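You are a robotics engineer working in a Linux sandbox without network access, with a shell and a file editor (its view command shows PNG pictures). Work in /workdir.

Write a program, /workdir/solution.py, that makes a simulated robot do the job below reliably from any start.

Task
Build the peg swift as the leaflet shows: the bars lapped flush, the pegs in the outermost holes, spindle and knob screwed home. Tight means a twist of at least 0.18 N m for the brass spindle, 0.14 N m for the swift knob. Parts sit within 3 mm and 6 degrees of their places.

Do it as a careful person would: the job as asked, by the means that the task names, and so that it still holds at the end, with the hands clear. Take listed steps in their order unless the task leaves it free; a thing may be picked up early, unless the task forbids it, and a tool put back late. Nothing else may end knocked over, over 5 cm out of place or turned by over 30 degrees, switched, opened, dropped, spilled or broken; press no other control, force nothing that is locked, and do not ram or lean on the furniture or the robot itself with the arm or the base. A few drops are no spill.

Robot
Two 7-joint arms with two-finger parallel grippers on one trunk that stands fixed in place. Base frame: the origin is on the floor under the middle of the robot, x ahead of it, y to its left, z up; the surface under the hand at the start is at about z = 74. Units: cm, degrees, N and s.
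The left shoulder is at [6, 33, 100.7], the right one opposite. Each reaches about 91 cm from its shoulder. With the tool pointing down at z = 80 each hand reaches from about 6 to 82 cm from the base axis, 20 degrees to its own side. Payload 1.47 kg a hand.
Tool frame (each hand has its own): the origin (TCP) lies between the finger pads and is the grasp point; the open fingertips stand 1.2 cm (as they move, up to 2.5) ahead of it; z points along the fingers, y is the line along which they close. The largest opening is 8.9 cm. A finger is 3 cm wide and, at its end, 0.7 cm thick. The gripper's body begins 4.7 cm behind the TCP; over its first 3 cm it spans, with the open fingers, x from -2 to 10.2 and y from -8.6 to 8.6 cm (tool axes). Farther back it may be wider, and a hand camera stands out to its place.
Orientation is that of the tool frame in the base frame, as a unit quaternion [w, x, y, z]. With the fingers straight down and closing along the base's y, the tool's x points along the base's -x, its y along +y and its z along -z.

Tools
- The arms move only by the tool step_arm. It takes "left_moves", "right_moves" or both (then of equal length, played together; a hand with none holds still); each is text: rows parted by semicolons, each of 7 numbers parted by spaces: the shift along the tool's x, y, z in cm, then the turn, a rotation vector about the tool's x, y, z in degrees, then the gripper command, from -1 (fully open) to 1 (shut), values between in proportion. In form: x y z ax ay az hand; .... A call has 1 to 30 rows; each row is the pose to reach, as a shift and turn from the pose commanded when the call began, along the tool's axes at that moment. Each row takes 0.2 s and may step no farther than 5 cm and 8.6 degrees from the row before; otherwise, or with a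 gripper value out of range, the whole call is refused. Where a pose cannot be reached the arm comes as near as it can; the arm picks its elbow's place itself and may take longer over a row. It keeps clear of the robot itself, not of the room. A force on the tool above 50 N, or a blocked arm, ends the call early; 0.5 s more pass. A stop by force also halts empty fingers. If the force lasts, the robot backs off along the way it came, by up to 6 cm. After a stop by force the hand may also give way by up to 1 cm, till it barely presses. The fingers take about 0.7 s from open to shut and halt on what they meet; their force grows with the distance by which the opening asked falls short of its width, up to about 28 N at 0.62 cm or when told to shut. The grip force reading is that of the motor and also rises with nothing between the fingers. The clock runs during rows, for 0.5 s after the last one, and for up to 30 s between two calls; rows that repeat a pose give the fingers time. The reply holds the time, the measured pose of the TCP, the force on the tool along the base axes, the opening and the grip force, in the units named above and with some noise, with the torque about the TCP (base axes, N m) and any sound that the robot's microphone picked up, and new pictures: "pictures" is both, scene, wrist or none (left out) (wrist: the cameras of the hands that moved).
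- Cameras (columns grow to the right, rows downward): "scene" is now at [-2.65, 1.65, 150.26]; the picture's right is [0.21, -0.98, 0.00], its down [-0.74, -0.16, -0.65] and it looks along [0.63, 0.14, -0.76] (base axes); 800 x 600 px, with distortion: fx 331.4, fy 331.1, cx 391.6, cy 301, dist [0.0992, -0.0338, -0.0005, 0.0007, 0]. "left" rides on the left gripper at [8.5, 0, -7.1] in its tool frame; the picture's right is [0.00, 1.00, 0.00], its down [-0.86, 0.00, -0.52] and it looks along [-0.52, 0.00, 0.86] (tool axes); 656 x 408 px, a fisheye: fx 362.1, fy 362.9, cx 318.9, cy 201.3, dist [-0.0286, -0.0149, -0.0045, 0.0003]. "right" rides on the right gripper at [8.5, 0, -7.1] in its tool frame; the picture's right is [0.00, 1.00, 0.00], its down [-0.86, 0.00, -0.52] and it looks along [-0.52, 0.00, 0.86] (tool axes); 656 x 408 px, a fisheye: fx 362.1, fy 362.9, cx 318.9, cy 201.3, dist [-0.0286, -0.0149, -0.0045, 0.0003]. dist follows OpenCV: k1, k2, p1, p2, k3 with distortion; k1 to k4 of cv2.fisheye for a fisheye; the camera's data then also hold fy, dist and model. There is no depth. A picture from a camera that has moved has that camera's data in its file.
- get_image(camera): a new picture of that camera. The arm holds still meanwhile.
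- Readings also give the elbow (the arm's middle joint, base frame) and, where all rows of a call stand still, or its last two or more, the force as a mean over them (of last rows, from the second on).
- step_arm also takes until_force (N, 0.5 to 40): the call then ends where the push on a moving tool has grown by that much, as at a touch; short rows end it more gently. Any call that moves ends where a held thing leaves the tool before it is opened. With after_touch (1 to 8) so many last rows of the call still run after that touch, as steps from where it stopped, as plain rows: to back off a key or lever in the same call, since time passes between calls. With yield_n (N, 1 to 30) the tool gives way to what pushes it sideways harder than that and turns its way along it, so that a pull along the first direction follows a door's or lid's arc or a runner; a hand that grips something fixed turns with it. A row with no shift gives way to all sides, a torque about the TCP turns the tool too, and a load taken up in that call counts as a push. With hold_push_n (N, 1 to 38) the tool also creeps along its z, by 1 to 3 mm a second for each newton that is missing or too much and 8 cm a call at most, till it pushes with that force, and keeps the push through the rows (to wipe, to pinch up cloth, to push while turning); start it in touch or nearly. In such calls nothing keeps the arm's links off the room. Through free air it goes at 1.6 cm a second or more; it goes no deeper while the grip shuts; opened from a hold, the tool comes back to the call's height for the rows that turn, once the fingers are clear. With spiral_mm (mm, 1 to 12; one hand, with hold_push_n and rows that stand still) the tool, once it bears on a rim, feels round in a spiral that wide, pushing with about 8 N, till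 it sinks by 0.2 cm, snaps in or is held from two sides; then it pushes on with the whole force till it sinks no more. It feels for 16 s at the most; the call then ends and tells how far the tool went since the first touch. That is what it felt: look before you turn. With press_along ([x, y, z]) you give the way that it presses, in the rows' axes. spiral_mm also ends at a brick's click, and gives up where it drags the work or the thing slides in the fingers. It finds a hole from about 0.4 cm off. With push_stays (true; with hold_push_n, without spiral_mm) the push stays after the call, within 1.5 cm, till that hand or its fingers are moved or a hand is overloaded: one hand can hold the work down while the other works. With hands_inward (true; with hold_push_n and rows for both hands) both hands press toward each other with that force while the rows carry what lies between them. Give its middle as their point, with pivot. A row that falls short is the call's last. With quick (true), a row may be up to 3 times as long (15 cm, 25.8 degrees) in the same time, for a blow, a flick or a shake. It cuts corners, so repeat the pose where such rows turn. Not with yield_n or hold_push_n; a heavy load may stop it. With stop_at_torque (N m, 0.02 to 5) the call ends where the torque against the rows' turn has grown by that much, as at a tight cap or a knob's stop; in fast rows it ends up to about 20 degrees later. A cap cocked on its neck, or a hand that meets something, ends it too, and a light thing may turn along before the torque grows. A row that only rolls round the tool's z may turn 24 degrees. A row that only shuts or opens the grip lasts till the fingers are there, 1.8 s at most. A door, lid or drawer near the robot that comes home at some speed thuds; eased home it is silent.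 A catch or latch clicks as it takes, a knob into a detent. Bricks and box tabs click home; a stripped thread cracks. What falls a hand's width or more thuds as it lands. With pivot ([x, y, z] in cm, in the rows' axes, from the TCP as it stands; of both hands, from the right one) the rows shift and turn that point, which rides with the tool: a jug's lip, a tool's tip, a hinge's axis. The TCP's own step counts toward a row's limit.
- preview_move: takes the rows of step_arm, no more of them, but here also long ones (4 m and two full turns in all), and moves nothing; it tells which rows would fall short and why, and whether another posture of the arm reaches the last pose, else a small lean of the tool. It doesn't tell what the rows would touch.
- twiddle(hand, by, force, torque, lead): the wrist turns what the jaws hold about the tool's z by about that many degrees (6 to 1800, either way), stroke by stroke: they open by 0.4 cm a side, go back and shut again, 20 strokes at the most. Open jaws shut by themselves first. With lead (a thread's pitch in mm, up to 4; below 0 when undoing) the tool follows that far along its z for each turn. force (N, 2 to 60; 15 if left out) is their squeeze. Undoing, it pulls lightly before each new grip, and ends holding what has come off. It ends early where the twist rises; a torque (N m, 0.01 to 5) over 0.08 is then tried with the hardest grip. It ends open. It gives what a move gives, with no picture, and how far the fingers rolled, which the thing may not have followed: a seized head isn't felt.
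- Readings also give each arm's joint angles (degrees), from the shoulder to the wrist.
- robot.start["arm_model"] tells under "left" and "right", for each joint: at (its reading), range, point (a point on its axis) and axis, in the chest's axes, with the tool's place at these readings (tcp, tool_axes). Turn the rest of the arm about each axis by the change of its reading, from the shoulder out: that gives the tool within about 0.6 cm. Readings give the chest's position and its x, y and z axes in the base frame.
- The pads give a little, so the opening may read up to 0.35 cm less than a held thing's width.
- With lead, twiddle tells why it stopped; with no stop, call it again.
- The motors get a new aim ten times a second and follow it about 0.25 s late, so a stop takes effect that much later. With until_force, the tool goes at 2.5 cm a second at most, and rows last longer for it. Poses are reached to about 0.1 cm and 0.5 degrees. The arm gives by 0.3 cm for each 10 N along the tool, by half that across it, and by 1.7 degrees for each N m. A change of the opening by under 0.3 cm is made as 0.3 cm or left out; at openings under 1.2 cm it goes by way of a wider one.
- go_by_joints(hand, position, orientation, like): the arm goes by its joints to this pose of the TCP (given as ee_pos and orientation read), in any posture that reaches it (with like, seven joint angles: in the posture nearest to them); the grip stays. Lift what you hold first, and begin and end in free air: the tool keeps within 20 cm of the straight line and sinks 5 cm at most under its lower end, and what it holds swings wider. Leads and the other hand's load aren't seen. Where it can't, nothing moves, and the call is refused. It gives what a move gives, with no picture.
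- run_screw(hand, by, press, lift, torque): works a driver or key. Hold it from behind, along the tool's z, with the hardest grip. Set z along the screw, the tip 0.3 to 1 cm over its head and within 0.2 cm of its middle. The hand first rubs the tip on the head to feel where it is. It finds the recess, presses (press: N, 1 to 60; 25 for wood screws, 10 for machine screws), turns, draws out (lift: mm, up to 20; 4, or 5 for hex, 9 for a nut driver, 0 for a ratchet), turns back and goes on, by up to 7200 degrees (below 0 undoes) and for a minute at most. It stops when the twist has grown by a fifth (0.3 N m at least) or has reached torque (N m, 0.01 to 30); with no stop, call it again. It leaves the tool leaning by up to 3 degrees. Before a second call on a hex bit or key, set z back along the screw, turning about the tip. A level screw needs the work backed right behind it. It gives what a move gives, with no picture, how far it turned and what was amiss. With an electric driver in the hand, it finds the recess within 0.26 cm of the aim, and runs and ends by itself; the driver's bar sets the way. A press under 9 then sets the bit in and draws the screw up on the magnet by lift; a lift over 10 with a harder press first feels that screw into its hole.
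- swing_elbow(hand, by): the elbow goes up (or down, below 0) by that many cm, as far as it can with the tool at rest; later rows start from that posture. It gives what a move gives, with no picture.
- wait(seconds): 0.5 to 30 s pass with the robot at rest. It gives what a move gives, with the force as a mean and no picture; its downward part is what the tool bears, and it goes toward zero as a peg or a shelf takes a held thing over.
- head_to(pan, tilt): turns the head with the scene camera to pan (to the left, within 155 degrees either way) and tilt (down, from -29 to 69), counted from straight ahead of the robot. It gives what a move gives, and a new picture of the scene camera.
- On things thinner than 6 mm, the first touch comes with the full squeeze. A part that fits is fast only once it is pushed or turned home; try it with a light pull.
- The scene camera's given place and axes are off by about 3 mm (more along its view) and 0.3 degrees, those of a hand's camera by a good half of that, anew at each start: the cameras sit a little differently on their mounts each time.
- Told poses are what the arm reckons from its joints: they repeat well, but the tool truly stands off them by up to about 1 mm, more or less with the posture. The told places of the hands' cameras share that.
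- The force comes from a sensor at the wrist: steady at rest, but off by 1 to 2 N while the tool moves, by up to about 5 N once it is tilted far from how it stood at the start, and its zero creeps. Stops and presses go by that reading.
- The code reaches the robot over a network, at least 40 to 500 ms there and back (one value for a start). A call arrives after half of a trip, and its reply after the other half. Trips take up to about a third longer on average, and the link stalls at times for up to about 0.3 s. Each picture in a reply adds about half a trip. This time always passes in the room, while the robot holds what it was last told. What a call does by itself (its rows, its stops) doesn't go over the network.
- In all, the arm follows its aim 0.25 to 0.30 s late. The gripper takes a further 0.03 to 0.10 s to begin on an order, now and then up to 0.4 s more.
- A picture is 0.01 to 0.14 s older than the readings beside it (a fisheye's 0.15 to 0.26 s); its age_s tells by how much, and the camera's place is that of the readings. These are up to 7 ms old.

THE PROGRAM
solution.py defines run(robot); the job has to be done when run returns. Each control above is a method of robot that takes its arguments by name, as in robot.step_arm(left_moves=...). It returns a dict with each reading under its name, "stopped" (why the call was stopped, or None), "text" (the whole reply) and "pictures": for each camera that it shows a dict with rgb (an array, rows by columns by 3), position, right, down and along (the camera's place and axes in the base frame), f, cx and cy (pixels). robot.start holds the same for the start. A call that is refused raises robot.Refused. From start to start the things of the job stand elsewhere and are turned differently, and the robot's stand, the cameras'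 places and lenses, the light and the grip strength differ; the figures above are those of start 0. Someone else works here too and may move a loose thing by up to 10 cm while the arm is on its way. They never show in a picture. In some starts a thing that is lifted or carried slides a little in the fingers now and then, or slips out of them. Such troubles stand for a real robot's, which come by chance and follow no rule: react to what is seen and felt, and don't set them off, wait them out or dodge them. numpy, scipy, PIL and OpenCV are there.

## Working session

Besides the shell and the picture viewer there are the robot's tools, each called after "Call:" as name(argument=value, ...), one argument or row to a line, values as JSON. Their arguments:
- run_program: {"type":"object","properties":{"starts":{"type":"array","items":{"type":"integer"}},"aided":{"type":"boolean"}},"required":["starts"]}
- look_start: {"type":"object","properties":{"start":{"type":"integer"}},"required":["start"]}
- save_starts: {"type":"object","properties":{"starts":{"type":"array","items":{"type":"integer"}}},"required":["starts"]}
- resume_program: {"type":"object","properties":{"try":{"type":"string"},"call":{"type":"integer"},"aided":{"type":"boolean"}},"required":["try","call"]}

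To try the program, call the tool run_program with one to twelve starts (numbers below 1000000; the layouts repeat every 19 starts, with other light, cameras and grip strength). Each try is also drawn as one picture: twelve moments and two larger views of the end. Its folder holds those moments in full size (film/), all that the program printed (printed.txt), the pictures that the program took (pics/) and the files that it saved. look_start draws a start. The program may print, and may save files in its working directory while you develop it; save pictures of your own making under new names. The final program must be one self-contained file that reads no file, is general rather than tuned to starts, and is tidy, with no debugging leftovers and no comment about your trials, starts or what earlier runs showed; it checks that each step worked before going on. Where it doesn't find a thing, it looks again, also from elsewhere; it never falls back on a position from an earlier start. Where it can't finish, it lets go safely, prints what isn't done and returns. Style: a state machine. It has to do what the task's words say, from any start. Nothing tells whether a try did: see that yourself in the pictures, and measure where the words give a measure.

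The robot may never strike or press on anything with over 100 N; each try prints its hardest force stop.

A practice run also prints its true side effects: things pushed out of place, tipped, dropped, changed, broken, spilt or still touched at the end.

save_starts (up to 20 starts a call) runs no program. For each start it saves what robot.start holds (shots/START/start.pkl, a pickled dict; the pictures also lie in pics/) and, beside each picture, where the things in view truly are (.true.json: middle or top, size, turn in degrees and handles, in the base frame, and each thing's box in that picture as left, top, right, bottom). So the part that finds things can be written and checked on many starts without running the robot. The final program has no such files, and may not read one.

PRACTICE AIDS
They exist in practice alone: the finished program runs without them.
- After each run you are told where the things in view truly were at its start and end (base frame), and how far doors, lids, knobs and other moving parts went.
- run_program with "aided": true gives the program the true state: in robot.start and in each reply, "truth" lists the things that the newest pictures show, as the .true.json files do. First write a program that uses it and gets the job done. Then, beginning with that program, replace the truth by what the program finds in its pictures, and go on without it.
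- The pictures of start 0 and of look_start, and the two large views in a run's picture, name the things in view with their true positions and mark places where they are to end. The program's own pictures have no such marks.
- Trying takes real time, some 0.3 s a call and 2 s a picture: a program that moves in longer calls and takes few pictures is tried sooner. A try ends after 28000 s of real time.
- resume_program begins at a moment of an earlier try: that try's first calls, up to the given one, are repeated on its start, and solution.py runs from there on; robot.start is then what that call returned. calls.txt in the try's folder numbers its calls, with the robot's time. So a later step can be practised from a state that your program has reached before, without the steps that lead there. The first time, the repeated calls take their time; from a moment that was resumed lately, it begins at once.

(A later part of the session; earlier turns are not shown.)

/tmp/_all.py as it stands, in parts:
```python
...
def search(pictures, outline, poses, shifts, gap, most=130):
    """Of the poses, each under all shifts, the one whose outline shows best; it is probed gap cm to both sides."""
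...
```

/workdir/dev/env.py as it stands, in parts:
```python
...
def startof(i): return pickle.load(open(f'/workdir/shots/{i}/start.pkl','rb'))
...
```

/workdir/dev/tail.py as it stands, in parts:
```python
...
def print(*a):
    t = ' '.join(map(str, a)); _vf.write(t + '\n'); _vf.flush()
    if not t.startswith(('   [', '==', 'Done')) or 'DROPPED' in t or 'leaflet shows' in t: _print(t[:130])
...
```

View /tmp/a.png

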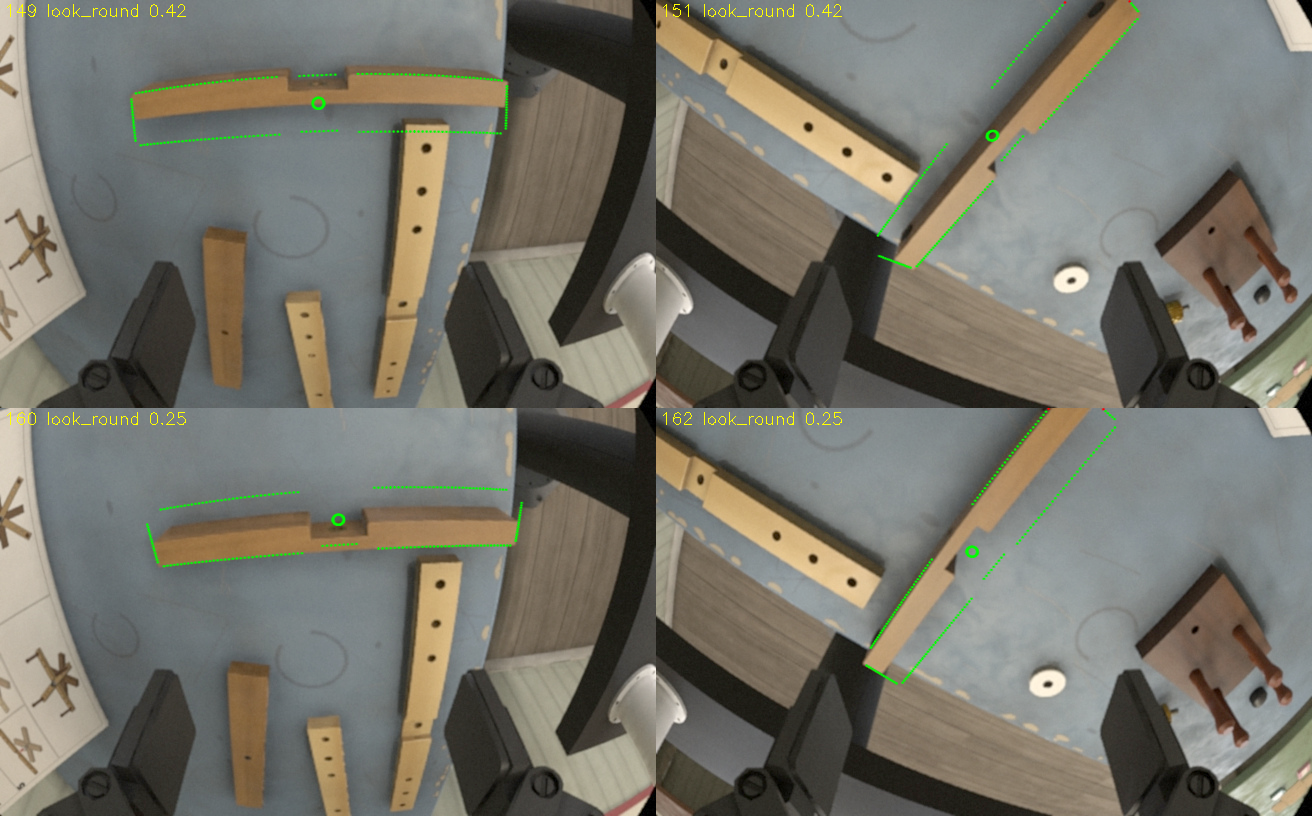

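```bash
cd /workdir && cat dev/src/20_picture.py dev/src/25_fit.py; cat dev/t_drag.py dev/t_stray.py dev/ed.py; sed -n 56,85p runs/036_start38/verbose.txt | cut -c1-200
```

```text
# ---------------------------------------------------------------- pictures

class Picture:
    """One camera picture with its lens and its place."""

    def __init__(self, data):
        self.rgb = cv2.GaussianBlur(np.asarray(data["rgb"], np.float32), (0, 0), 0.6)
        self.fisheye = data.get("model") == "fisheye"
        self.focal = np.array([data["f"], data.get("fy", data["f"])], float)
        self.centre = np.array([data["cx"], data["cy"]], float)
        self.dist = np.array(data.get("dist", np.zeros(5)), float)
        self.told = Pose(np.array(data["position"], float), np.array([data["right"], data["down"], data["along"]]).T)
        self.camera = self.told
        self.clear = np.pad(np.ones(np.subtract(self.rgb.shape[:2], 4), np.float32), 2)
        if self.fisheye:
            rows, columns = np.indices(self.clear.shape)
            self.clear[np.hypot(columns - self.centre[0], rows - self.centre[1]) > 0.97 * self.focal[0]] = 0

    def remount(self, mount):
        """Corrects the told place and axes by a shift and a rotation vector in the camera's own frame."""
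        self.camera = self.told @ Pose(mount[:3], from_rotvec(mount[3:]))

    def project(self, points):
        local, k = self.camera.to_local(points), self.dist
        if self.fisheye:
            radius = np.hypot(local[..., 0], local[..., 1]) + 1e-12
            angle = np.minimum(np.arctan2(radius, local[..., 2]), 1.4)
            a2 = angle ** 2
            scale = angle * (1 + a2 * (k[0] + a2 * (k[1] + a2 * (k[2] + a2 * k[3])))) / radius
            return local[..., :2] * scale[..., None] * self.focal + self.centre
        depth = np.maximum(local[..., 2], 1.0)
        a, b = local[..., 0] / depth, local[..., 1] / depth
        r2 = np.minimum(a * a + b * b, 2.6)
        scale = 1 + r2 * (k[0] + r2 * (k[1] + r2 * k[4]))
        u = a * scale + 2 * k[2] * a * b + k[3] * (r2 + 2 * a * a)
        v = b * scale + k[2] * (r2 + 2 * b * b) + 2 * k[3] * a * b
        return np.stack([u, v], -1) * self.focal + self.centre

    def sample(self, pixels, image=None):
        """Bilinear colours at an array of pixels of any shape."""
        image = self.rgb if image is None else image
        flat = np.asarray(pixels, np.float32).reshape(-1, 2)
        padded = np.zeros((len(flat) // 1024 + 1, 1024, 2), np.float32)
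        padded.reshape(-1, 2)[:len(flat)] = flat
        values = cv2.remap(image, padded, None, cv2.INTER_LINEAR, borderMode=cv2.BORDER_REPLICATE)
        return values.reshape(padded.size // 2, -1)[:len(flat)].reshape(pixels.shape[:-1] + image.shape[2:])

    def shows(self, pixels):
        return self.sample(pixels, self.clear) > 0.99

    def without(self, solids):
        """The picture with solids masked out; each is given by points on its surface, in order along it."""
        masked = copy.copy(self)
        masked.clear = self.clear.copy()
        for points in solids:
            for first in range(0, len(points), 30):
                hull = cv2.convexHull(self.project(points[first:first + 44]).round().astype(np.int32))
                cv2.fillConvexPoly(masked.clear, hull, 0)
                cv2.polylines(masked.clear, [hull], True, 0, 7)
        return masked


# ---------------------------------------------------------------- fitting outlines to pictures
# An outline is an array of edge samples. Each has four rows: its point, the edge's direction, the direction
# out of the part, and the colour weights under which the part is brighter than what adjoins it.

WOODIER = (0.7, 0.0, -0.7)
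BRIGHTER = (0.6, 0.4, 0.0)
WARMER = (0.9, 0.0, -0.4)
DARKER = (0.0, -0.4, -0.6)
YELLOWER = (0.2, 0.55, -0.85)
REDDER = (0.7, -0.6, -0.4)
ANY_CHANGE = (0.0, 0.0, 0.0)


def edge_samples(points, directions, outward, contrast):
    return np.stack(np.broadcast_arrays(points, directions, outward, contrast), 1).astype(float)


def straight_edge(start, end, outward, contrast, spacing=0.3):
    start, end = np.array(start, float), np.array(end, float)
    count = max(2, round(np.linalg.norm(end - start) / spacing))
    points = start + (np.arange(count)[:, None] + 0.5) / count * (end - start)
    return edge_samples(points, unit(end - start), outward, contrast)


def round_edge(centre, radius, contrast, count, hole=False):
    angles = np.linspace(0, 2 * np.pi, count, endpoint=False)
    radial = np.stack([np.cos(angles), np.sin(angles), 0 * angles], 1)
    return edge_samples(centre + radius * radial, np.cross(UP, radial), -radial if hole else radial, contrast)


def arc_toward(eye, rim, low=-1.0, high=1.0):
    """The part of a rim round z where the cosine of the angle to the eye's bearing lies between low and high."""
    cosine = rim[:, 2] @ heading(bearing(eye))
    return rim[(cosine >= low) & (cosine <= high)]


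def flanks(eye, lower, upper, contrast):
    """The two silhouette lines of a cone round z between two (radius, height) pairs."""
    (r0, z0), (r1, z1) = lower, upper
    cosine = (r0 + (r1 - r0) / (z1 - z0) * (eye[2] - z0)) / max(math.hypot(eye[0], eye[1]), 1e-6)
    if abs(cosine) >= 1:
        return np.zeros((0, 4, 3))
    radials = [heading(bearing(eye) + side * math.degrees(math.acos(cosine))) for side in (1, -1)]
    return np.concatenate([straight_edge(r0 * r + z0 * UP, r1 * r + z1 * UP, r, contrast, 0.2) for r in radials])


def silhouette(eye, profile, contrast):
    """The outline of a convex solid turned round z from (radius, height) pairs."""
    pairs = list(itertools.pairwise(profile))
    parts = [flanks(eye, lower, upper, contrast) for lower, upper in pairs if upper[1] - lower[1] > 0.4]
    slopes = [None] + [(r1 - r0) / (z1 - z0) for (r0, z0), (r1, z1) in pairs] + [None]
    for (radius, z), below, above in zip(profile, slopes, slopes[1:]):
        rim = round_edge(z * UP, radius, contrast, max(16, round(30 * radius)))
        facing = [((eye - rim[:, 0]) * (cap * UP if slope is None else rim[:, 2] - slope * UP)).sum(1) > 0
                  for slope, cap in ((below, -1), (above, 1))]
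        rim[:, 2] = unit(rim[:, 0] - (profile[0][1] + profile[-1][1]) / 2 * UP)
        parts.append(rim[facing[0] != facing[1]])
    return np.concatenate(parts)


def unhidden(eye, samples, profile):
    """The samples whose lines of sight just miss a solid turned round z."""
    rays = samples[:, 0] + np.linspace(-10, 10, 101)[:, None, None] * unit(samples[:, 0] - eye)
    radii, heights = np.transpose(profile)
    depth = np.interp(rays[..., 2], heights, radii, 0, 0) - np.hypot(rays[..., 0], rays[..., 1])
    return samples[depth.max(0) < 0.03]


def placed(outline, pose, eye):
    """The samples that outline(eye) gives for a part at the pose, in the pose's parent frame."""
    samples = outline(pose.to_local(eye))
    samples[:, :3] = samples[:, :3] @ pose.axes.T
    samples[:, 0] += pose.at
    return samples


def edge_strength(change, contrast):
    return np.where(contrast.any(-1), (change * contrast).sum(-1), 0.5 * np.linalg.norm(change, axis=-1))


def search(pictures, outline, poses, shifts, gap, most=130):
    """Of the poses, each under all shifts, the one whose outline shows best; it is probed gap cm to both sides."""
    def scores_in(picture, pose):
        samples = placed(outline, pose, picture.camera.at)
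        samples = samples[::1 + len(samples) // most]
        across = unit(np.cross(samples[:, 1], samples[:, 0] - picture.camera.at))
        across *= gap * np.sign((across * samples[:, 2]).sum(1, keepdims=True))
        inside, outside = (picture.project(samples[:, 0] + side * across + shifts[:, None]) for side in (-1, 1))
        strength = edge_strength(picture.sample(inside) - picture.sample(outside), samples[:, 3])
        return (np.tanh(strength / 25) * picture.shows((inside + outside) / 2)).mean(1)

    best, found = -math.inf, None
    for pose in poses:
        scores = sum(scores_in(picture, pose) for picture in pictures)
        if scores.max() > best:
            best, found = scores.max(), pose.shifted(shifts[scores.argmax()])
    return found


def find_edges(picture, samples, reach):
    """Looks up to reach pixels to both sides of each sample for its edge.

    Returns the number of samples in view and, for those with a plain edge, their points, the pixels found and
    the normals in the picture.
    """
    pixels = picture.project(samples[:, 0])
    along = unit(picture.project(samples[:, 0] + 0.01 * samples[:, 1]) - pixels + 1e-9)
    normal = along[:, ::-1] * (1, -1)
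    outward = picture.project(samples[:, 0] + 0.01 * samples[:, 2]) - pixels
    normal *= np.where((normal * outward).sum(1) < 0, -1, 1)[:, None]
    seen = picture.shows(pixels + 2 * normal) & picture.shows(pixels - 2 * normal)
    samples, pixels, along, normal = samples[seen], pixels[seen], along[seen], normal[seen]
    if not len(samples):
        return 0, samples[:, 0], pixels, normal
    offsets = np.arange(-reach - 1.5, reach + 1.6, 0.5)
    comb = pixels[:, None] + offsets[:, None] * normal[:, None]
    colours = sum(picture.sample(comb + shift * along[:, None]) for shift in (-1, 0, 1)) / 3
    drop = edge_strength(colours[:, :-4] - colours[:, 4:], samples[:, None, 3]) * picture.shows(comb[:, 2:-2])
    offsets, rows = offsets[2:-2], np.arange(len(drop))
    best = 1 + np.argmax((drop * (1 - 0.3 * (offsets / reach) ** 2))[:, 1:-1], 1)
    before, peak, after = drop[rows, best - 1], drop[rows, best], drop[rows, best + 1]
    offset = offsets[best] + np.clip(0.25 * (after - before) / np.maximum(2 * peak - before - after, 1e-6), -0.5, 0.5)
    plain = (peak > max(3.0, 0.25 * np.median(peak))) & (np.abs(offset) < reach + 0.4)
    return len(samples), samples[plain, 0], (pixels + offset[:, None] * normal)[plain], normal[plain]


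def fit(pictures, outline, posed, spread, reaches=(8, 4, 2, 2)):
    """Adjusts parameters, from zero and by about their spread, till a part's outline lies on the pictures' edges.

    posed(parameters) gives the part's pose. Returns the parameters and the share of the samples in view that
    lie on an edge.
    """
    spread = np.array(spread, float)
    parameters, share = np.zeros(len(spread)), 0.0
    for reach in reaches:
        start = posed(parameters)
        edges = [find_edges(picture, placed(outline, start, picture.camera.at), reach) for picture in pictures]
        if sum(len(found[1]) for found in edges) < 10:
            return parameters, 0.0

        def misses(values):
            motion = posed(values) @ start.inverse()
            return np.concatenate([((picture.project(motion.to_parent(points)) - pixels) * normals).sum(1)
                                   for picture, (_, points, pixels, normals) in zip(pictures, edges)])

        def costs(values):
            miss, scale = misses(values), 0.25 * reach
            return np.r_[np.sign(miss) * scale * np.sqrt(np.log1p((miss / scale) ** 2)), 0.5 * values / spread]

        parameters = optimize.least_squares(costs, parameters, x_scale=spread, max_nfev=15, ftol=1e-4).x
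        share = (np.abs(misses(parameters)) < 1.0).sum() / sum(found[0] for found in edges)
    return parameters, share
exec(open('/workdir/dev/t_plan.py').read().split("if __name__")[0])
def from_run(r,n,i):
    b=bench_of(run_(r)['states'][n][1]); rig=Rig(types.SimpleNamespace(start=startof(i))); return b,Planner(b,[Hand(rig,'left'),Hand(rig,'right')])
def recover(b,P,th,verbose=True):
    log=[]
    for k in range(8):
        t0=time.time()
        def aside(x):
            t=P.aside(x)
            if t: log.append('ASIDE %s up%.0f %.0fs'%(desc(x,t),t.goal.axes[2,2],time.time()-t0)); x.pose=t.goal; b.settle(x)
            return t is not None
        def drag():
            m=P.best_drag(th)
            for _ in range(50) if m else ():
                b.move_top_bars(m[0]/50,m[1]/50)
                if spatial.KDTree(np.concatenate([x.points for x in b.feet])).query(th.points)[0].min()<.4: th.pose=th.pose.shifted(m[0]/50)
            if m: log.append('DRAG %s %d serves %s %.0fs'%(m[0][:2],m[1],P.site_serves(),time.time()-t0))
            return m is not None
        if th in b.pegs:
            with b.supposing():
                b.turn_rotor(-min((h-PEGGING_BEARING+30)%360-30 for h in b.free_holes())); hind=P.to_swift(th) is None
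            if hind and aside(th) or drag(): continue
            b.turn_rotor(-min((h-PEGGING_BEARING+30)%360-30 for h in b.free_holes()))
            t=P.to_swift(th)
            if not t: continue
        else:
            if any(map(aside,P.out_of_reach()+P.crowding(th))) or drag(): continue
            t=P.to_swift(th)
            if t is None and aside(th): continue
        log.append('OK '+desc(th,t) if t else 'FAIL %.0fs'%(time.time()-t0)); break
    else: log.append('FAIL loop')
    if verbose: print('\n'.join(log))
    return log
if __name__=='__main__':
    for r,i,name in (('032_start13',13,'washer'),('032_start15',15,'knob')):
        b,P=from_run(r,max(run_(r)['states']),i); th=getattr(b,name)
        if name=='knob': th.pose=Pose(np.array([50.41,1.25,b.table_z]))@Knob.on_head
        recover(b,P,th)
"""random strays near the swift, planner only"""
exec(open('/workdir/dev/t_drag.py').read().split("if __name__=='__main__':\n    for r")[0])
R=[(d.split('/')[-2],int(d.split('/')[-2].split('start')[1])) for d in sorted(glob.glob('/workdir/runs/029*/dev.pkl')+glob.glob('/workdir/runs/032*/dev.pkl'))]
rng=np.random.default_rng(int(sys.argv[1])); N=int(sys.argv[2]); kinds=sys.argv[3].split(',')
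for k in range(N):
    kind=kinds[k%len(kinds)]; st={'washer':'WASHER','spindle':'SPINDLE','knob':'KNOB','head':'KNOB','side':'KNOB','peg':'PEGS'}[kind]
    while True:
        r,i=R[rng.integers(len(R))]; ns=[n for n,(s,_) in run_(r)['states'].items() if s==st]
        if ns: break
    n=ns[rng.integers(min(4,len(ns))) if kind=='peg' else 0]; b,P=from_run(r,n,i); _RUNS[r]['pics']=None
    th={'washer':b.washer,'spindle':b.spindle,'peg':[p for p in b.pegs if not p.built][0]}.get(kind,b.knob)
    lie={'head':Knob.on_head,'side':Knob.on_side}.get(kind,th.shape.resting); tree=spatial.KDTree(b.obstacles(th)); old=th.pose.at
    while True:
        c=b.hole(PEGGING_BEARING) if kind=='peg' else b.site.at
        c=c+(old-c)*rng.random()**3+rng.normal(0,6,3)
        th.pose=Pose.level(at_height(c,b.table_z),rng.uniform(0,360)*(kind!='head'))@lie
        if tree.query(th.points)[0].min()>.55 and tree.query(th.points.mean(0))[0]>1.6 and b.depth_on_table(th.points).min()>0: break
    th.astray=True; b.settle(th); at=th.pose.at; t0=time.time(); d=flat_distance(at,b.site.at); y=th.pose.yaw
    pickle.dump((r,n,i,kind,tuple(th.pose)),open('/tmp/stray_%s_%d.pkl'%(sys.argv[1],k),'wb'))
    log=recover(b,P,th,False)
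    print(k,kind,r,at[:2].round(),'r%.0f'%d,' '.join(l.split()[0] for l in log),'%.0fs'%(time.time()-t0),flush=True)
import glob
def sub(f,a,b,count=1):
    p=glob.glob('/workdir/dev/src/%s*'%f)[0] if f[0].isdigit() else f
    s=open(p).read(); assert s.count(a)==count,(p,a,s.count(a)); open(p,'w').write(s.replace(a,b))
def between_(f,a,z,b):
    """replace from marker a up to (not including) marker z"""
    p=glob.glob('/workdir/dev/src/%s*'%f)[0]; s=open(p).read(); assert s.count(a)==1,(a,s.count(a)); i=s.index(a); j=s.index(z,i+1) if z else len(s)
    open(p,'w').write(s[:i]+b+s[j:])
   [183] fit in_hand share 0.55 -> [54.63  6.58 78.82] -75.3 moved [ 0.14 -0.   -0.2 ] [0.   2.64 0.11]
   [183] fit bars share 1.00 -> [59.27  8.55 74.02] 15.2 
   [191] feel left True tcp [58.15 12.88 78.12] load z 0.98
   [192] wiggle 0.15 short 0.93 F [-2.8  2.2  3.8]
   [194] feel left True tcp [58.16 12.87 78.1 ] load z 0.94
   [195] wiggle 0.22 short 0.89 F [0.2 2.4 2.6]
   [197] feel left True tcp [58.17 12.88 78.03] load z 0.86
   [198] wiggle 0.32 short 0.80 F [1.4 2.4 2.1]
   [200] feel left True tcp [58.14 12.84 77.92] load z 0.76
   [203] fit in_hand share 0.45 -> [54.72  6.47 79.18] -75.3 moved [ 0.01 -0.02 -0.35] [-0.01  3.15 -0.15]
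   [203] fit bars share 0.99 -> [59.12  9.23 74.03] 15.5 
   [211] feel left True tcp [58.07 13.48 78.09] load z 1.05
   [212] wiggle 0.15 short 1.01 F [-1.8  0.4  2.7]
   [214] feel left True tcp [58.08 13.52 78.04] load z 1.00
   [215] wiggle 0.22 short 0.93 F [-0.8  1.7  3.1]
   [217] feel left True tcp [58.06 13.5  77.96] load z 0.92
   [218] wiggle 0.32 short 0.85 F [1.5 2.1 2.4]
   [220] feel left True tcp [58.1  13.47 77.93] load z 0.88
   [223] fit in_hand share 0.46 -> [54.77  6.32 79.54] -75.1 moved [ 0.27  0.03 -0.32] [ 0.05  2.71 -0.02]
   [223] fit bars share 1.00 -> [58.99  9.77 74.03] 15.3 
   [227] feel left True tcp [57.88 14.19 78.01] load z 1.04
   [228] wiggle 0.15 short 0.96 F [-0.7  0.3  0.4]
   [230] feel left True tcp [57.91 14.18 77.93] load z 0.96
   [231] wiggle 0.22 short 0.90 F [0.8 2.6 2.6]
   [233] feel left True tcp [57.92 14.09 77.88] load z 0.90
   [234] wiggle 0.32 short 0.78 F [1.  3.  2.7]
   [236] feel left True tcp [57.9  14.17 77.78] load z 0.79
While lapping the upper foot over it: the upper foot does not go into its place.
   [247] feel left True tcp [62.66 48.03 76.9 ] load z 0.72
== UPPER_FOOT at call 252
```

```bash
cd /workdir && python - <<'E'
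exec(open('/workdir/dev/env.py').read())
s=startof(0); print(s['arm_model']['left'])
E
grep -h -B2 -A6 "left the tool" runs/036_start{39,47,49}/verbose.txt | cut -c1-200
```

```text
{'at': [38.79, -18.47, -15.37, 123.97, -5.04, 73.94, -154.46], 'range': [[-175.0, 175.0], [-116.0, 118.0], [-175.0, 175.0], [-3.0, 181.0], [-175.0, 175.0], [-95.0, 178.0], [-175.0, 175.0]], 'point': [[6.0, 33.0, 0.0], [6.0, 33.0, 0.0], [-1.24, 38.82, 27.79], [3.38, 36.89, 29.39], [35.29, 22.38, 27.34], [35.29, 22.38, 27.34], [42.15, 19.1, 17.64]], 'axis': [[0.0, 0.0, -1.0], [0.6264, 0.7795, 0.0], [0.247, -0.1985, -0.9485], [0.4081, 0.9091, -0.084], [-0.8669, 0.4147, 0.2766], [0.4316, 0.9021, 0.0004], [-0.0003, -0.0003, 1.0]], 'slides': [False, False, False, False, False, False, False], 'tcp': [42.15, 19.11, 2.66], 'tool_axes': [[-1.0, 0.0005, -0.0003], [0.0005, 1.0, 0.0003], [0.0003, 0.0003, -1.0]]}
   [365] feel left False tcp [64.39 54.55 76.75]
   [367] grip upper arm left at [67.95 51.97 74.03] yaw -216 z [ 0. -0. -1.] open 3.60 held [4.4  0.   2.72] goal (array([55.19,  4.77, 80.23]), array([0., 0., 1.]))
   [369] STOP stopped in row 9 (left hand): the held thing left the tool; the commanded pose is now the measured one
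While lapping the upper arm over it: the upper arm has slipped out.
== UPPER_ARM at call 373
   [380] fit STRAY share 0.93 -> [65.99 44.67 74.06] -212.2 up [0.   0.02 1.  ]
   [384] survey t 859 cpu 95 missing []
   [388] fit locate share 1.00 -> [65.99 44.72 74.03] -212.2 
   [396] feel left False tcp [62.32 47.14 76.74]
--
   [182] feel left False tcp [51.7  -7.04 77.08]
   [184] grip spindle left at [52.27 -6.27 75.48] yaw 50 z [ 0.29  0.34 -0.9 ] open 2.88 held [-0.17  0.    1.85] goal (array([53.46,  6.52, 78.02]), array([0., 0., 1.]))
   [186] STOP stopped in row 15 (left hand): the held thing left the tool; the commanded pose is now the measured one
While standing the spindle in the feet: the spindle has slipped out.
== SPINDLE at call 190
   [197] fit STRAY share 0.27 -> [46.38  8.23 83.74] -222.2 up [-0.99 -0.    0.11]
   [197] fit STRAY share 0.26 -> [55.41 -5.45 80.5 ] -1.9 up [-0.    0.06  1.  ]
   [208] fit STRAY share 0.70 -> [54.99 -9.08 75.52] -77.0 up [-1.   -0.09  0.  ]
   [208] fit STRAY share 0.43 -> [55.   -9.39 75.06] -0.0 up [ 0.01 -0.05  1.  ]
--
   [102] feel left False tcp [75.39  3.88 76.96]
   [104] grip lower foot left at [79.94 -0.61 74.04] yaw -225 z [ 0.19 -0.18 -0.97] open 4.00 held [5.36 0.   4.53] goal (array([58.  ,  2.  , 74.03]), array([0., 0., 1.]))
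   [106] STOP stopped in row 13 (left hand): the held thing left the tool; the commanded pose is now the measured one
While laying down the lower foot: the lower foot has slipped out.
== LOWER_FOOT at call 110
   [117] fit STRAY share 0.88 -> [65.9   3.34 74.09] -168.9 up [-0.   -0.03  1.  ]
   [121] survey t 273 cpu 50 missing []
   [125] fit locate share 1.00 -> [65.91  3.24 74.05] 10.8 
   [129] feel right False tcp [61.54  2.42 76.69]
--
   [365] feel left False tcp [63.48 41.74 76.81]
   [368] grip upper arm left at [66.02 38.05 74.06] yaw -236 z [ 0.01 -0.01 -1.  ] open 3.60 held [4.4  0.   2.72] goal (array([58.38,  2.04, 80.23]), array([0., 0., 1.]))
   [369] STOP stopped in row 5 (left hand): the held thing left the tool; the commanded pose is now the measured one
While lapping the upper arm over it: the upper arm has slipped out.
== UPPER_ARM at call 373
   [380] fit STRAY share 0.85 -> [65.99 38.02 74.06] -235.6 up [0.   0.06 1.  ]
   [384] survey t 863 cpu 109 missing []
   [388] fit locate share 1.00 -> [66.05 38.05 74.06] -235.6 
   [393] feel left False tcp [63.52 41.66 76.72]
```

```bash
cd /workdir && python dev/ov.py r036_start38 164 183 223 304 c=2 z=1.3 >/dev/null
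```

```text
(no output)
```

View /tmp/a.png

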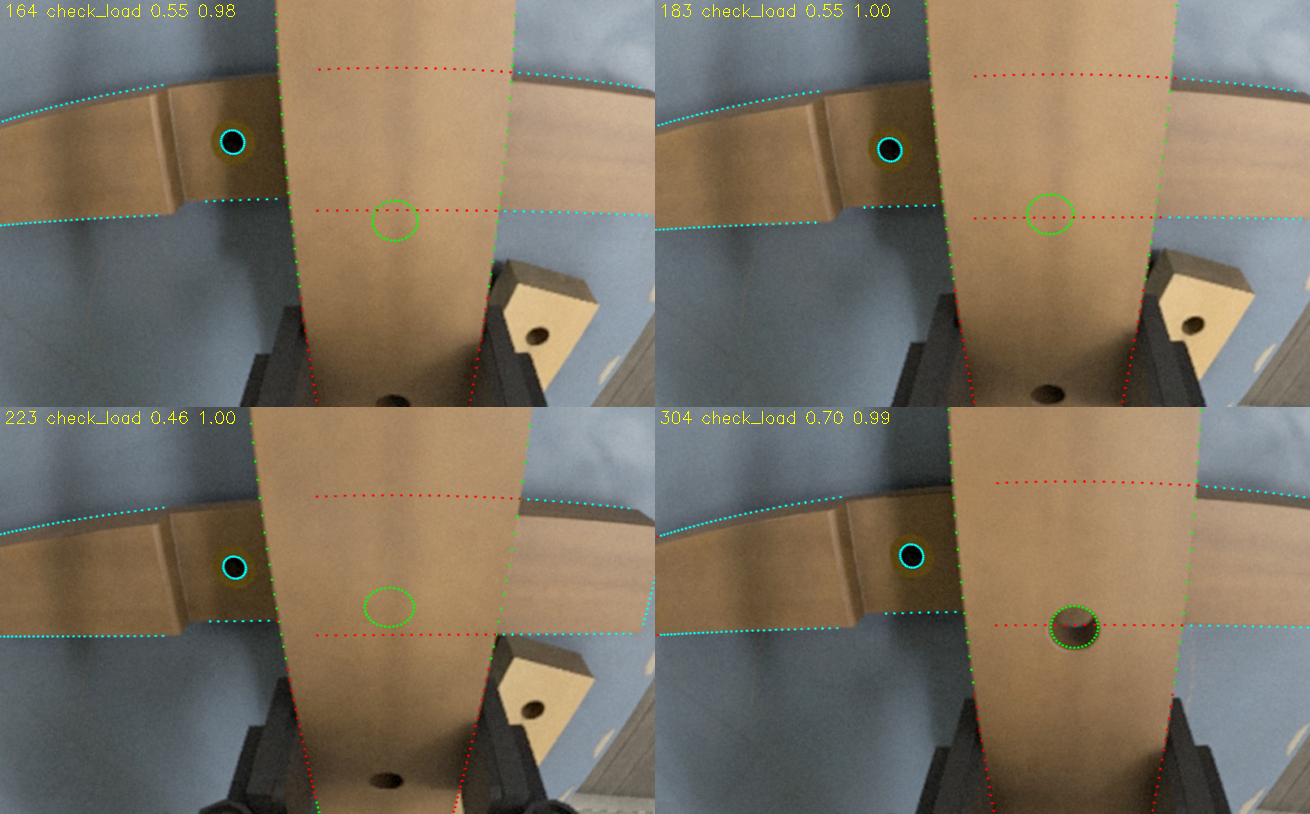

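```bash
cd /workdir && cat > dev/stats.py <<'E'
import sys,glob,re,collections,numpy as np
S=collections.defaultdict(lambda:collections.defaultdict(list))
for f in sorted(sum([glob.glob('/workdir/runs/%s*/verbose.txt'%r) for r in sys.argv[1:]],[])):
    name=None; loc=[]; st=None
    for l in open(f):
        if l.startswith('=='): st=l.split()[1]; loc=[]
        m=re.search(r'fit locate share (\S+)',l)
        if m: loc.append(float(m[1]))
        m=re.search(r'\] grip (.*?) (left|right) at',l)
        if m:
            name=m[1] if 'peg' not in m[1] else 'peg'; S[name]['locate']+=loc[:1]; S[name]['wiggles'].append(0); S[name]['looks'].append(0)
        m=re.search(r'fit in_hand share (\S+)',l)
        if m: S[name]['in_hand'].append(float(m[1])); S[name]['looks'][-1]+=1
        if '] wiggle' in l: S[name]['wiggles'][-1]+=1
        m=re.search(r'fit is_seated share (\S+)',l)
        if m: S[st]['seated'].append(float(m[1]))
        m=re.search(r'is_seated .* rise (\S+)',l)
        if m: S[st]['rise'].append(float(m[1]))
        m=re.search(r'TWIST (\S+)',l)
        if m: S[st]['twist'].append(float(m[1]))
        m=re.search(r'fit bars share (\S+)',l)
        if m: S[st]['bars'].append(float(m[1]))
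for k,d in S.items():
    for q,v in d.items():
        v=sorted(v); print('%-16s %-8s n=%-3d'%(k,q,len(v)), v if len(v)<=14 else (v[:6],'med',v[len(v)//2],v[-5:]))
E
python dev/stats.py 036
```

```text
washer           locate   n=13  [0.7, 0.8, 0.85, 0.87, 0.93, 0.94, 0.96, 0.96, 0.99, 0.99, 0.99, 0.99, 1.0]
washer           wiggles  n=13  [0, 0, 0, 0, 0, 0, 0, 0, 0, 0, 0, 0, 0]
washer           looks    n=13  [1, 1, 1, 1, 1, 1, 1, 1, 1, 1, 1, 1, 1]
washer           in_hand  n=13  [0.78, 0.8, 0.81, 0.84, 0.84, 0.87, 0.88, 0.92, 0.94, 0.97, 0.97, 1.0, 1.0]
upper arm        locate   n=25  ([0.98, 0.99, 0.99, 0.99, 0.99, 0.99], 'med', 1.0, [1.0, 1.0, 1.0, 1.0, 1.0])
upper arm        wiggles  n=26  ([0, 0, 0, 0, 0, 0], 'med', 0, [0, 0, 0, 0, 0])
upper arm        looks    n=26  ([0, 0, 0, 1, 1, 1], 'med', 1, [1, 1, 1, 1, 1])
upper arm        in_hand  n=23  ([0.69, 0.71, 0.71, 0.72, 0.72, 0.73], 'med', 0.9, [0.91, 0.92, 0.92, 0.92, 0.92])
spindle          locate   n=21  ([0.79, 0.8, 0.81, 0.81, 0.81, 0.83], 'med', 0.86, [0.9, 0.9, 0.91, 0.95, 0.96])
spindle          wiggles  n=21  ([0, 0, 0, 0, 0, 0], 'med', 0, [0, 0, 0, 0, 0])
spindle          looks    n=21  ([0, 1, 1, 1, 1, 1], 'med', 1, [1, 1, 1, 1, 1])
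spindle          in_hand  n=20  ([0.6, 0.64, 0.67, 0.69, 0.73, 0.76], 'med', 0.8, [0.88, 0.89, 0.91, 0.93, 0.97])
lower foot       locate   n=15  ([0.98, 1.0, 1.0, 1.0, 1.0, 1.0], 'med', 1.0, [1.0, 1.0, 1.0, 1.0, 1.0])
lower foot       wiggles  n=15  ([0, 0, 0, 0, 0, 0], 'med', 0, [0, 0, 0, 0, 0])
lower foot       looks    n=15  ([0, 0, 0, 1, 1, 1], 'med', 1, [1, 1, 1, 1, 1])
lower foot       in_hand  n=12  [0.38, 0.64, 0.74, 0.74, 0.77, 0.79, 0.79, 0.8, 0.8, 0.81, 0.81, 0.82]
LOWER_FOOT       bars     n=11  [0.54, 0.9, 0.94, 0.96, 0.98, 0.99, 0.99, 1.0, 1.0, 1.0, 1.0]
LOWER_FOOT       seated   n=11  [0.53, 0.91, 0.92, 0.98, 0.99, 0.99, 0.99, 0.99, 0.99, 0.99, 1.0]
LOWER_FOOT       rise     n=11  [-0.11, -0.09, -0.07, -0.04, -0.03, -0.03, -0.02, -0.02, 0.01, 0.01, 0.05]
upper foot       locate   n=15  ([0.95, 0.99, 1.0, 1.0, 1.0, 1.0], 'med', 1.0, [1.0, 1.0, 1.0, 1.0, 1.0])
upper foot       wiggles  n=15  ([0, 0, 0, 0, 0, 0], 'med', 0, [0, 0, 0, 0, 12])
upper foot       looks    n=15  ([1, 1, 1, 1, 1, 1], 'med', 1, [1, 1, 1, 1, 4])
upper foot       in_hand  n=18  ([0.45, 0.46, 0.55, 0.55, 0.7, 0.72], 'med', 0.77, [0.82, 0.82, 0.83, 0.89, 1.0])
UPPER_FOOT       bars     n=26  ([0.83, 0.88, 0.89, 0.91, 0.91, 0.91], 'med', 0.98, [1.0, 1.0, 1.0, 1.0, 1.0])
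UPPER_FOOT       seated   n=11  [0.91, 0.91, 0.91, 0.92, 0.92, 0.92, 0.92, 0.93, 0.93, 0.94, 0.95]
UPPER_FOOT       rise     n=11  [-0.06, -0.05, -0.04, -0.02, -0.01, -0.0, 0.01, 0.02, 0.03, 0.04, 0.05]
lower arm        locate   n=18  ([0.99, 0.99, 0.99, 1.0, 1.0, 1.0], 'med', 1.0, [1.0, 1.0, 1.0, 1.0, 1.0])
lower arm        wiggles  n=18  ([0, 0, 0, 0, 0, 0], 'med', 0, [0, 0, 0, 1, 1])
lower arm        looks    n=18  ([1, 1, 1, 1, 1, 1], 'med', 1, [1, 1, 1, 1, 1])
lower arm        in_hand  n=18  ([0.77, 0.77, 0.77, 0.77, 0.77, 0.78], 'med', 0.82, [0.87, 0.87, 0.9, 0.9, 0.91])
SPINDLE          bars     n=22  ([0.75, 0.77, 0.81, 0.87, 0.9, 0.9], 'med', 0.96, [0.98, 0.98, 1.0, 1.0, 1.0])
SPINDLE          seated   n=11  [0.7, 0.73, 0.76, 0.76, 0.77, 0.78, 0.8, 0.81, 0.81, 0.82, 0.86]
SPINDLE          rise     n=11  [0.03, 0.03, 0.04, 0.04, 0.06, 0.08, 0.09, 0.09, 0.09, 0.1, 0.12]
TIGHTEN_SPINDLE  bars     n=66  ([0.79, 0.86, 0.88, 0.88, 0.88, 0.89], 'med', 0.95, [0.98, 0.98, 0.98, 0.98, 0.99])
TIGHTEN_SPINDLE  twist    n=11  [0.23, 0.302, 0.315, 0.323, 0.325, 0.33, 0.335, 0.35, 0.358, 0.365, 0.38]
TIGHTEN_SPINDLE  seated   n=11  [0.8, 0.8, 0.83, 0.84, 0.84, 0.84, 0.84, 0.84, 0.87, 0.88, 0.9]
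TIGHTEN_SPINDLE  rise     n=11  [-0.06, -0.06, -0.04, -0.03, -0.02, -0.01, -0.0, 0.01, 0.01, 0.04, 0.1]
WASHER           bars     n=22  ([0.62, 0.68, 0.69, 0.7, 0.71, 0.72], 'med', 0.91, [0.96, 0.96, 0.97, 0.99, 1.0])
WASHER           seated   n=11  [0.81, 0.88, 0.88, 0.88, 0.89, 0.92, 0.95, 0.95, 0.95, 0.97, 1.0]
WASHER           rise     n=11  [0.01, 0.06, 0.07, 0.08, 0.09, 0.09, 0.1, 0.11, 0.16, 0.18, 0.21]
LOWER_ARM        bars     n=22  ([0.72, 0.73, 0.84, 0.86, 0.86, 0.87], 'med', 0.92, [0.97, 0.97, 0.97, 0.98, 1.0])
LOWER_ARM        seated   n=11  [0.86, 0.87, 0.88, 0.88, 0.88, 0.9, 0.92, 0.93, 0.93, 0.95, 0.95]
LOWER_ARM        rise     n=11  [-0.02, -0.02, 0.02, 0.02, 0.03, 0.04, 0.05, 0.06, 0.09, 0.1, 0.11]
UPPER_ARM        bars     n=22  ([0.81, 0.82, 0.87, 0.88, 0.89, 0.9], 'med', 0.92, [0.94, 0.94, 0.95, 0.95, 0.98])
UPPER_ARM        seated   n=11  [0.9, 0.9, 0.9, 0.91, 0.91, 0.92, 0.92, 0.93, 0.93, 0.94, 0.96]
UPPER_ARM        rise     n=11  [-0.04, -0.03, -0.01, 0.0, 0.01, 0.01, 0.03, 0.03, 0.04, 0.05, 0.07]
knob             locate   n=18  ([0.7, 0.8, 0.82, 0.85, 0.86, 0.86], 'med', 0.91, [0.98, 1.0, 1.0, 1.0, 1.0])
knob             wiggles  n=18  ([0, 0, 0, 0, 0, 0], 'med', 0, [0, 0, 0, 0, 0])
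knob             looks    n=18  ([1, 1, 1, 1, 1, 1], 'med', 1, [1, 1, 1, 1, 1])
knob             in_hand  n=18  ([0.72, 0.83, 0.89, 0.9, 0.94, 0.94], 'med', 1.0, [1.0, 1.0, 1.0, 1.0, 1.0])
KNOB             bars     n=22  ([0.74, 0.74, 0.76, 0.77, 0.77, 0.78], 'med', 0.91, [0.96, 0.97, 0.97, 0.98, 0.98])
KNOB             seated   n=11  [0.81, 0.85, 0.86, 0.87, 0.88, 0.91, 0.91, 0.91, 0.97, 0.97, 0.97]
KNOB             rise     n=11  [-0.34, -0.32, -0.32, -0.29, -0.27, -0.24, -0.23, -0.2, -0.2, -0.19, -0.1]
TIGHTEN_KNOB     bars     n=77  ([0.69, 0.75, 0.77, 0.79, 0.79, 0.79], 'med', 0.94, [0.97, 0.97, 0.97, 0.98, 0.99])
TIGHTEN_KNOB     twist    n=11  [0.197, 0.212, 0.235, 0.253, 0.262, 0.265, 0.275, 0.278, 0.283, 0.325, 0.325]
TIGHTEN_KNOB     seated   n=11  [0.77, 0.83, 0.89, 0.89, 0.91, 0.95, 0.97, 0.97, 0.98, 0.98, 1.0]
TIGHTEN_KNOB     rise     n=11  [-0.23, -0.2, -0.2, -0.2, -0.17, -0.14, -0.12, -0.11, -0.1, -0.09, -0.08]
PEGS             bars     n=181 ([0.58, 0.6, 0.61, 0.62, 0.62, 0.63], 'med', 0.92, [1.0, 1.0, 1.0, 1.0, 1.0])
PEGS             seated   n=44  ([0.43, 0.5, 0.53, 0.53, 0.54, 0.55], 'med', 0.66, [0.74, 0.75, 0.75, 0.79, 0.79])
PEGS             rise     n=44  ([-0.4, -0.38, -0.34, -0.34, -0.29, -0.28], 'med', -0.15, [0.02, 0.02, 0.03, 0.08, 0.1])
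peg              locate   n=44  ([0.72, 0.72, 0.72, 0.73, 0.73, 0.74], 'med', 0.76, [0.8, 0.81, 0.81, 0.83, 0.86])
peg              wiggles  n=44  ([0, 0, 0, 0, 0, 0], 'med', 0, [0, 0, 0, 0, 0])
peg              looks    n=44  ([1, 1, 1, 1, 1, 1], 'med', 1, [1, 1, 1, 1, 3])
peg              in_hand  n=46  ([0.76, 0.78, 0.79, 0.79, 0.79, 0.8], 'med', 0.82, [0.85, 0.85, 0.87, 0.88, 0.91])
ALIGN            bars     n=55  ([0.62, 0.62, 0.67, 0.69, 0.69, 0.72], 'med', 0.96, [1.0, 1.0, 1.0, 1.0, 1.0])
```

```bash
cd /workdir && grep -n -E "in_hand share 0.(38|64)|is_seated share 0.(53|43)" runs/036_*/verbose.txt | cut -c1-200
```

```text
runs/036_start39/verbose.txt:37:   [138] fit in_hand share 0.64 -> [71.98 22.   77.68] 82.4 moved [-0.03 -0.01  0.23] [-0.58 -2.21 -0.12]
runs/036_start41/verbose.txt:30:   [110] fit in_hand share 0.38 -> [51.51  5.43 77.39] 44.6 moved [0.01 0.04 0.07] [-0.    0.2   0.32]
runs/036_start41/verbose.txt:33:   [118] fit is_seated share 0.53 -> [52.77 -0.32 73.94] 45.2 
runs/036_start41/verbose.txt:230:   [558] fit is_seated share 0.43 -> [ 44.65 -19.57  81.65] 19.2 
runs/036_start43/verbose.txt:215:   [513] fit is_seated share 0.53 -> [ 54.87 -21.91  81.83] -0.4 
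runs/036_start44/verbose.txt:326:   [811] fit is_seated share 0.53 -> [ 54.96 -15.93  82.  ] 20.6 
runs/036_start47/verbose.txt:80:   [248] fit in_hand share 0.64 -> [51.98  2.24 82.13] 19.4 moved [-0.06 -0.    0.04] [ 0.03 -0.13  0.64]
```

```bash
cd /workdir && sed -n 24,48p runs/036_start41/verbose.txt | cut -c1-200; python dev/ov.py r036_start41 110 118 558 r036_start39 138 c=2 z=1.2 >/dev/null
```

```text
   [85] feel left True tcp [61.76 42.32 76.78] load z -0.01
== LOWER_FOOT at call 90
   [91] survey t 192 cpu 28 missing []
   [95] fit locate share 1.00 -> [ 74.9  -18.19  74.02] 30.0 
   [103] feel right False tcp [ 71.07 -20.36  76.64]
   [107] grip lower foot right at [ 74.9  -18.19  74.02] yaw -150 z [ 0.  0. -1.] open 4.00 held [4.4  0.   2.68] goal (array([55.  ,  2.  , 74.05]), array([0., 0., 1.]))
   [110] fit in_hand share 0.38 -> [51.51  5.43 77.39] 44.6 moved [0.01 0.04 0.07] [-0.    0.2   0.32]
   [115] feel right True tcp [51.91 -1.14 76.68] load z -0.13
   [118] fit bars share 0.54 -> [52.77 -0.32 74.04] 45.3 
   [118] fit is_seated share 0.53 -> [52.77 -0.32 73.94] 45.2 
   [118] is_seated lower foot True rise -0.11
Done: laying down the lower foot.
== UPPER_FOOT at call 121
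   [122] survey t 247 cpu 35 missing []
   [126] fit locate share 0.99 -> [57.15 -9.84 74.05] -0.1 
   [130] feel right False tcp [57.22 -9.85 76.72]
   [132] grip washer right at [57.15 -9.84 74.05] yaw -160 z [-0.   -0.01 -1.  ] open 3.72 held [ 0.   -0.    2.71] goal (array([ 52.  , -16.  ,  74.05]), array([0., 0., 1.]))
   [135] fit in_hand share 1.00 -> [ 52.02 -16.05  77.98] -149.8 moved [-0.01  0.    0.08] [ 0.25  1.12 -0.02]
   [142] feel right True tcp [ 52.1  -15.93  76.77] load z -0.08
== UPPER_FOOT at call 147
   [148] survey t 294 cpu 41 missing []
   [152] fit locate share 1.00 -> [74.11 15.96 74.02] -196.4 
   [157] feel left False tcp [69.88 17.18 76.7 ]
   [159] grip upper foot left at [74.11 15.96 74.02] yaw -196 z [-0.01  0.   -1.  ] open 4.00 held [4.4  0.   2.68] goal (array([50.75, -2.5 , 74.05]), array([0., 0., 1.]))
   [162] fit in_hand share 0.83 -> [47.27 -6.11 78.48] -224.7 moved [0.07 0.03 0.43] [ 0.19 -3.53 -0.12]
```

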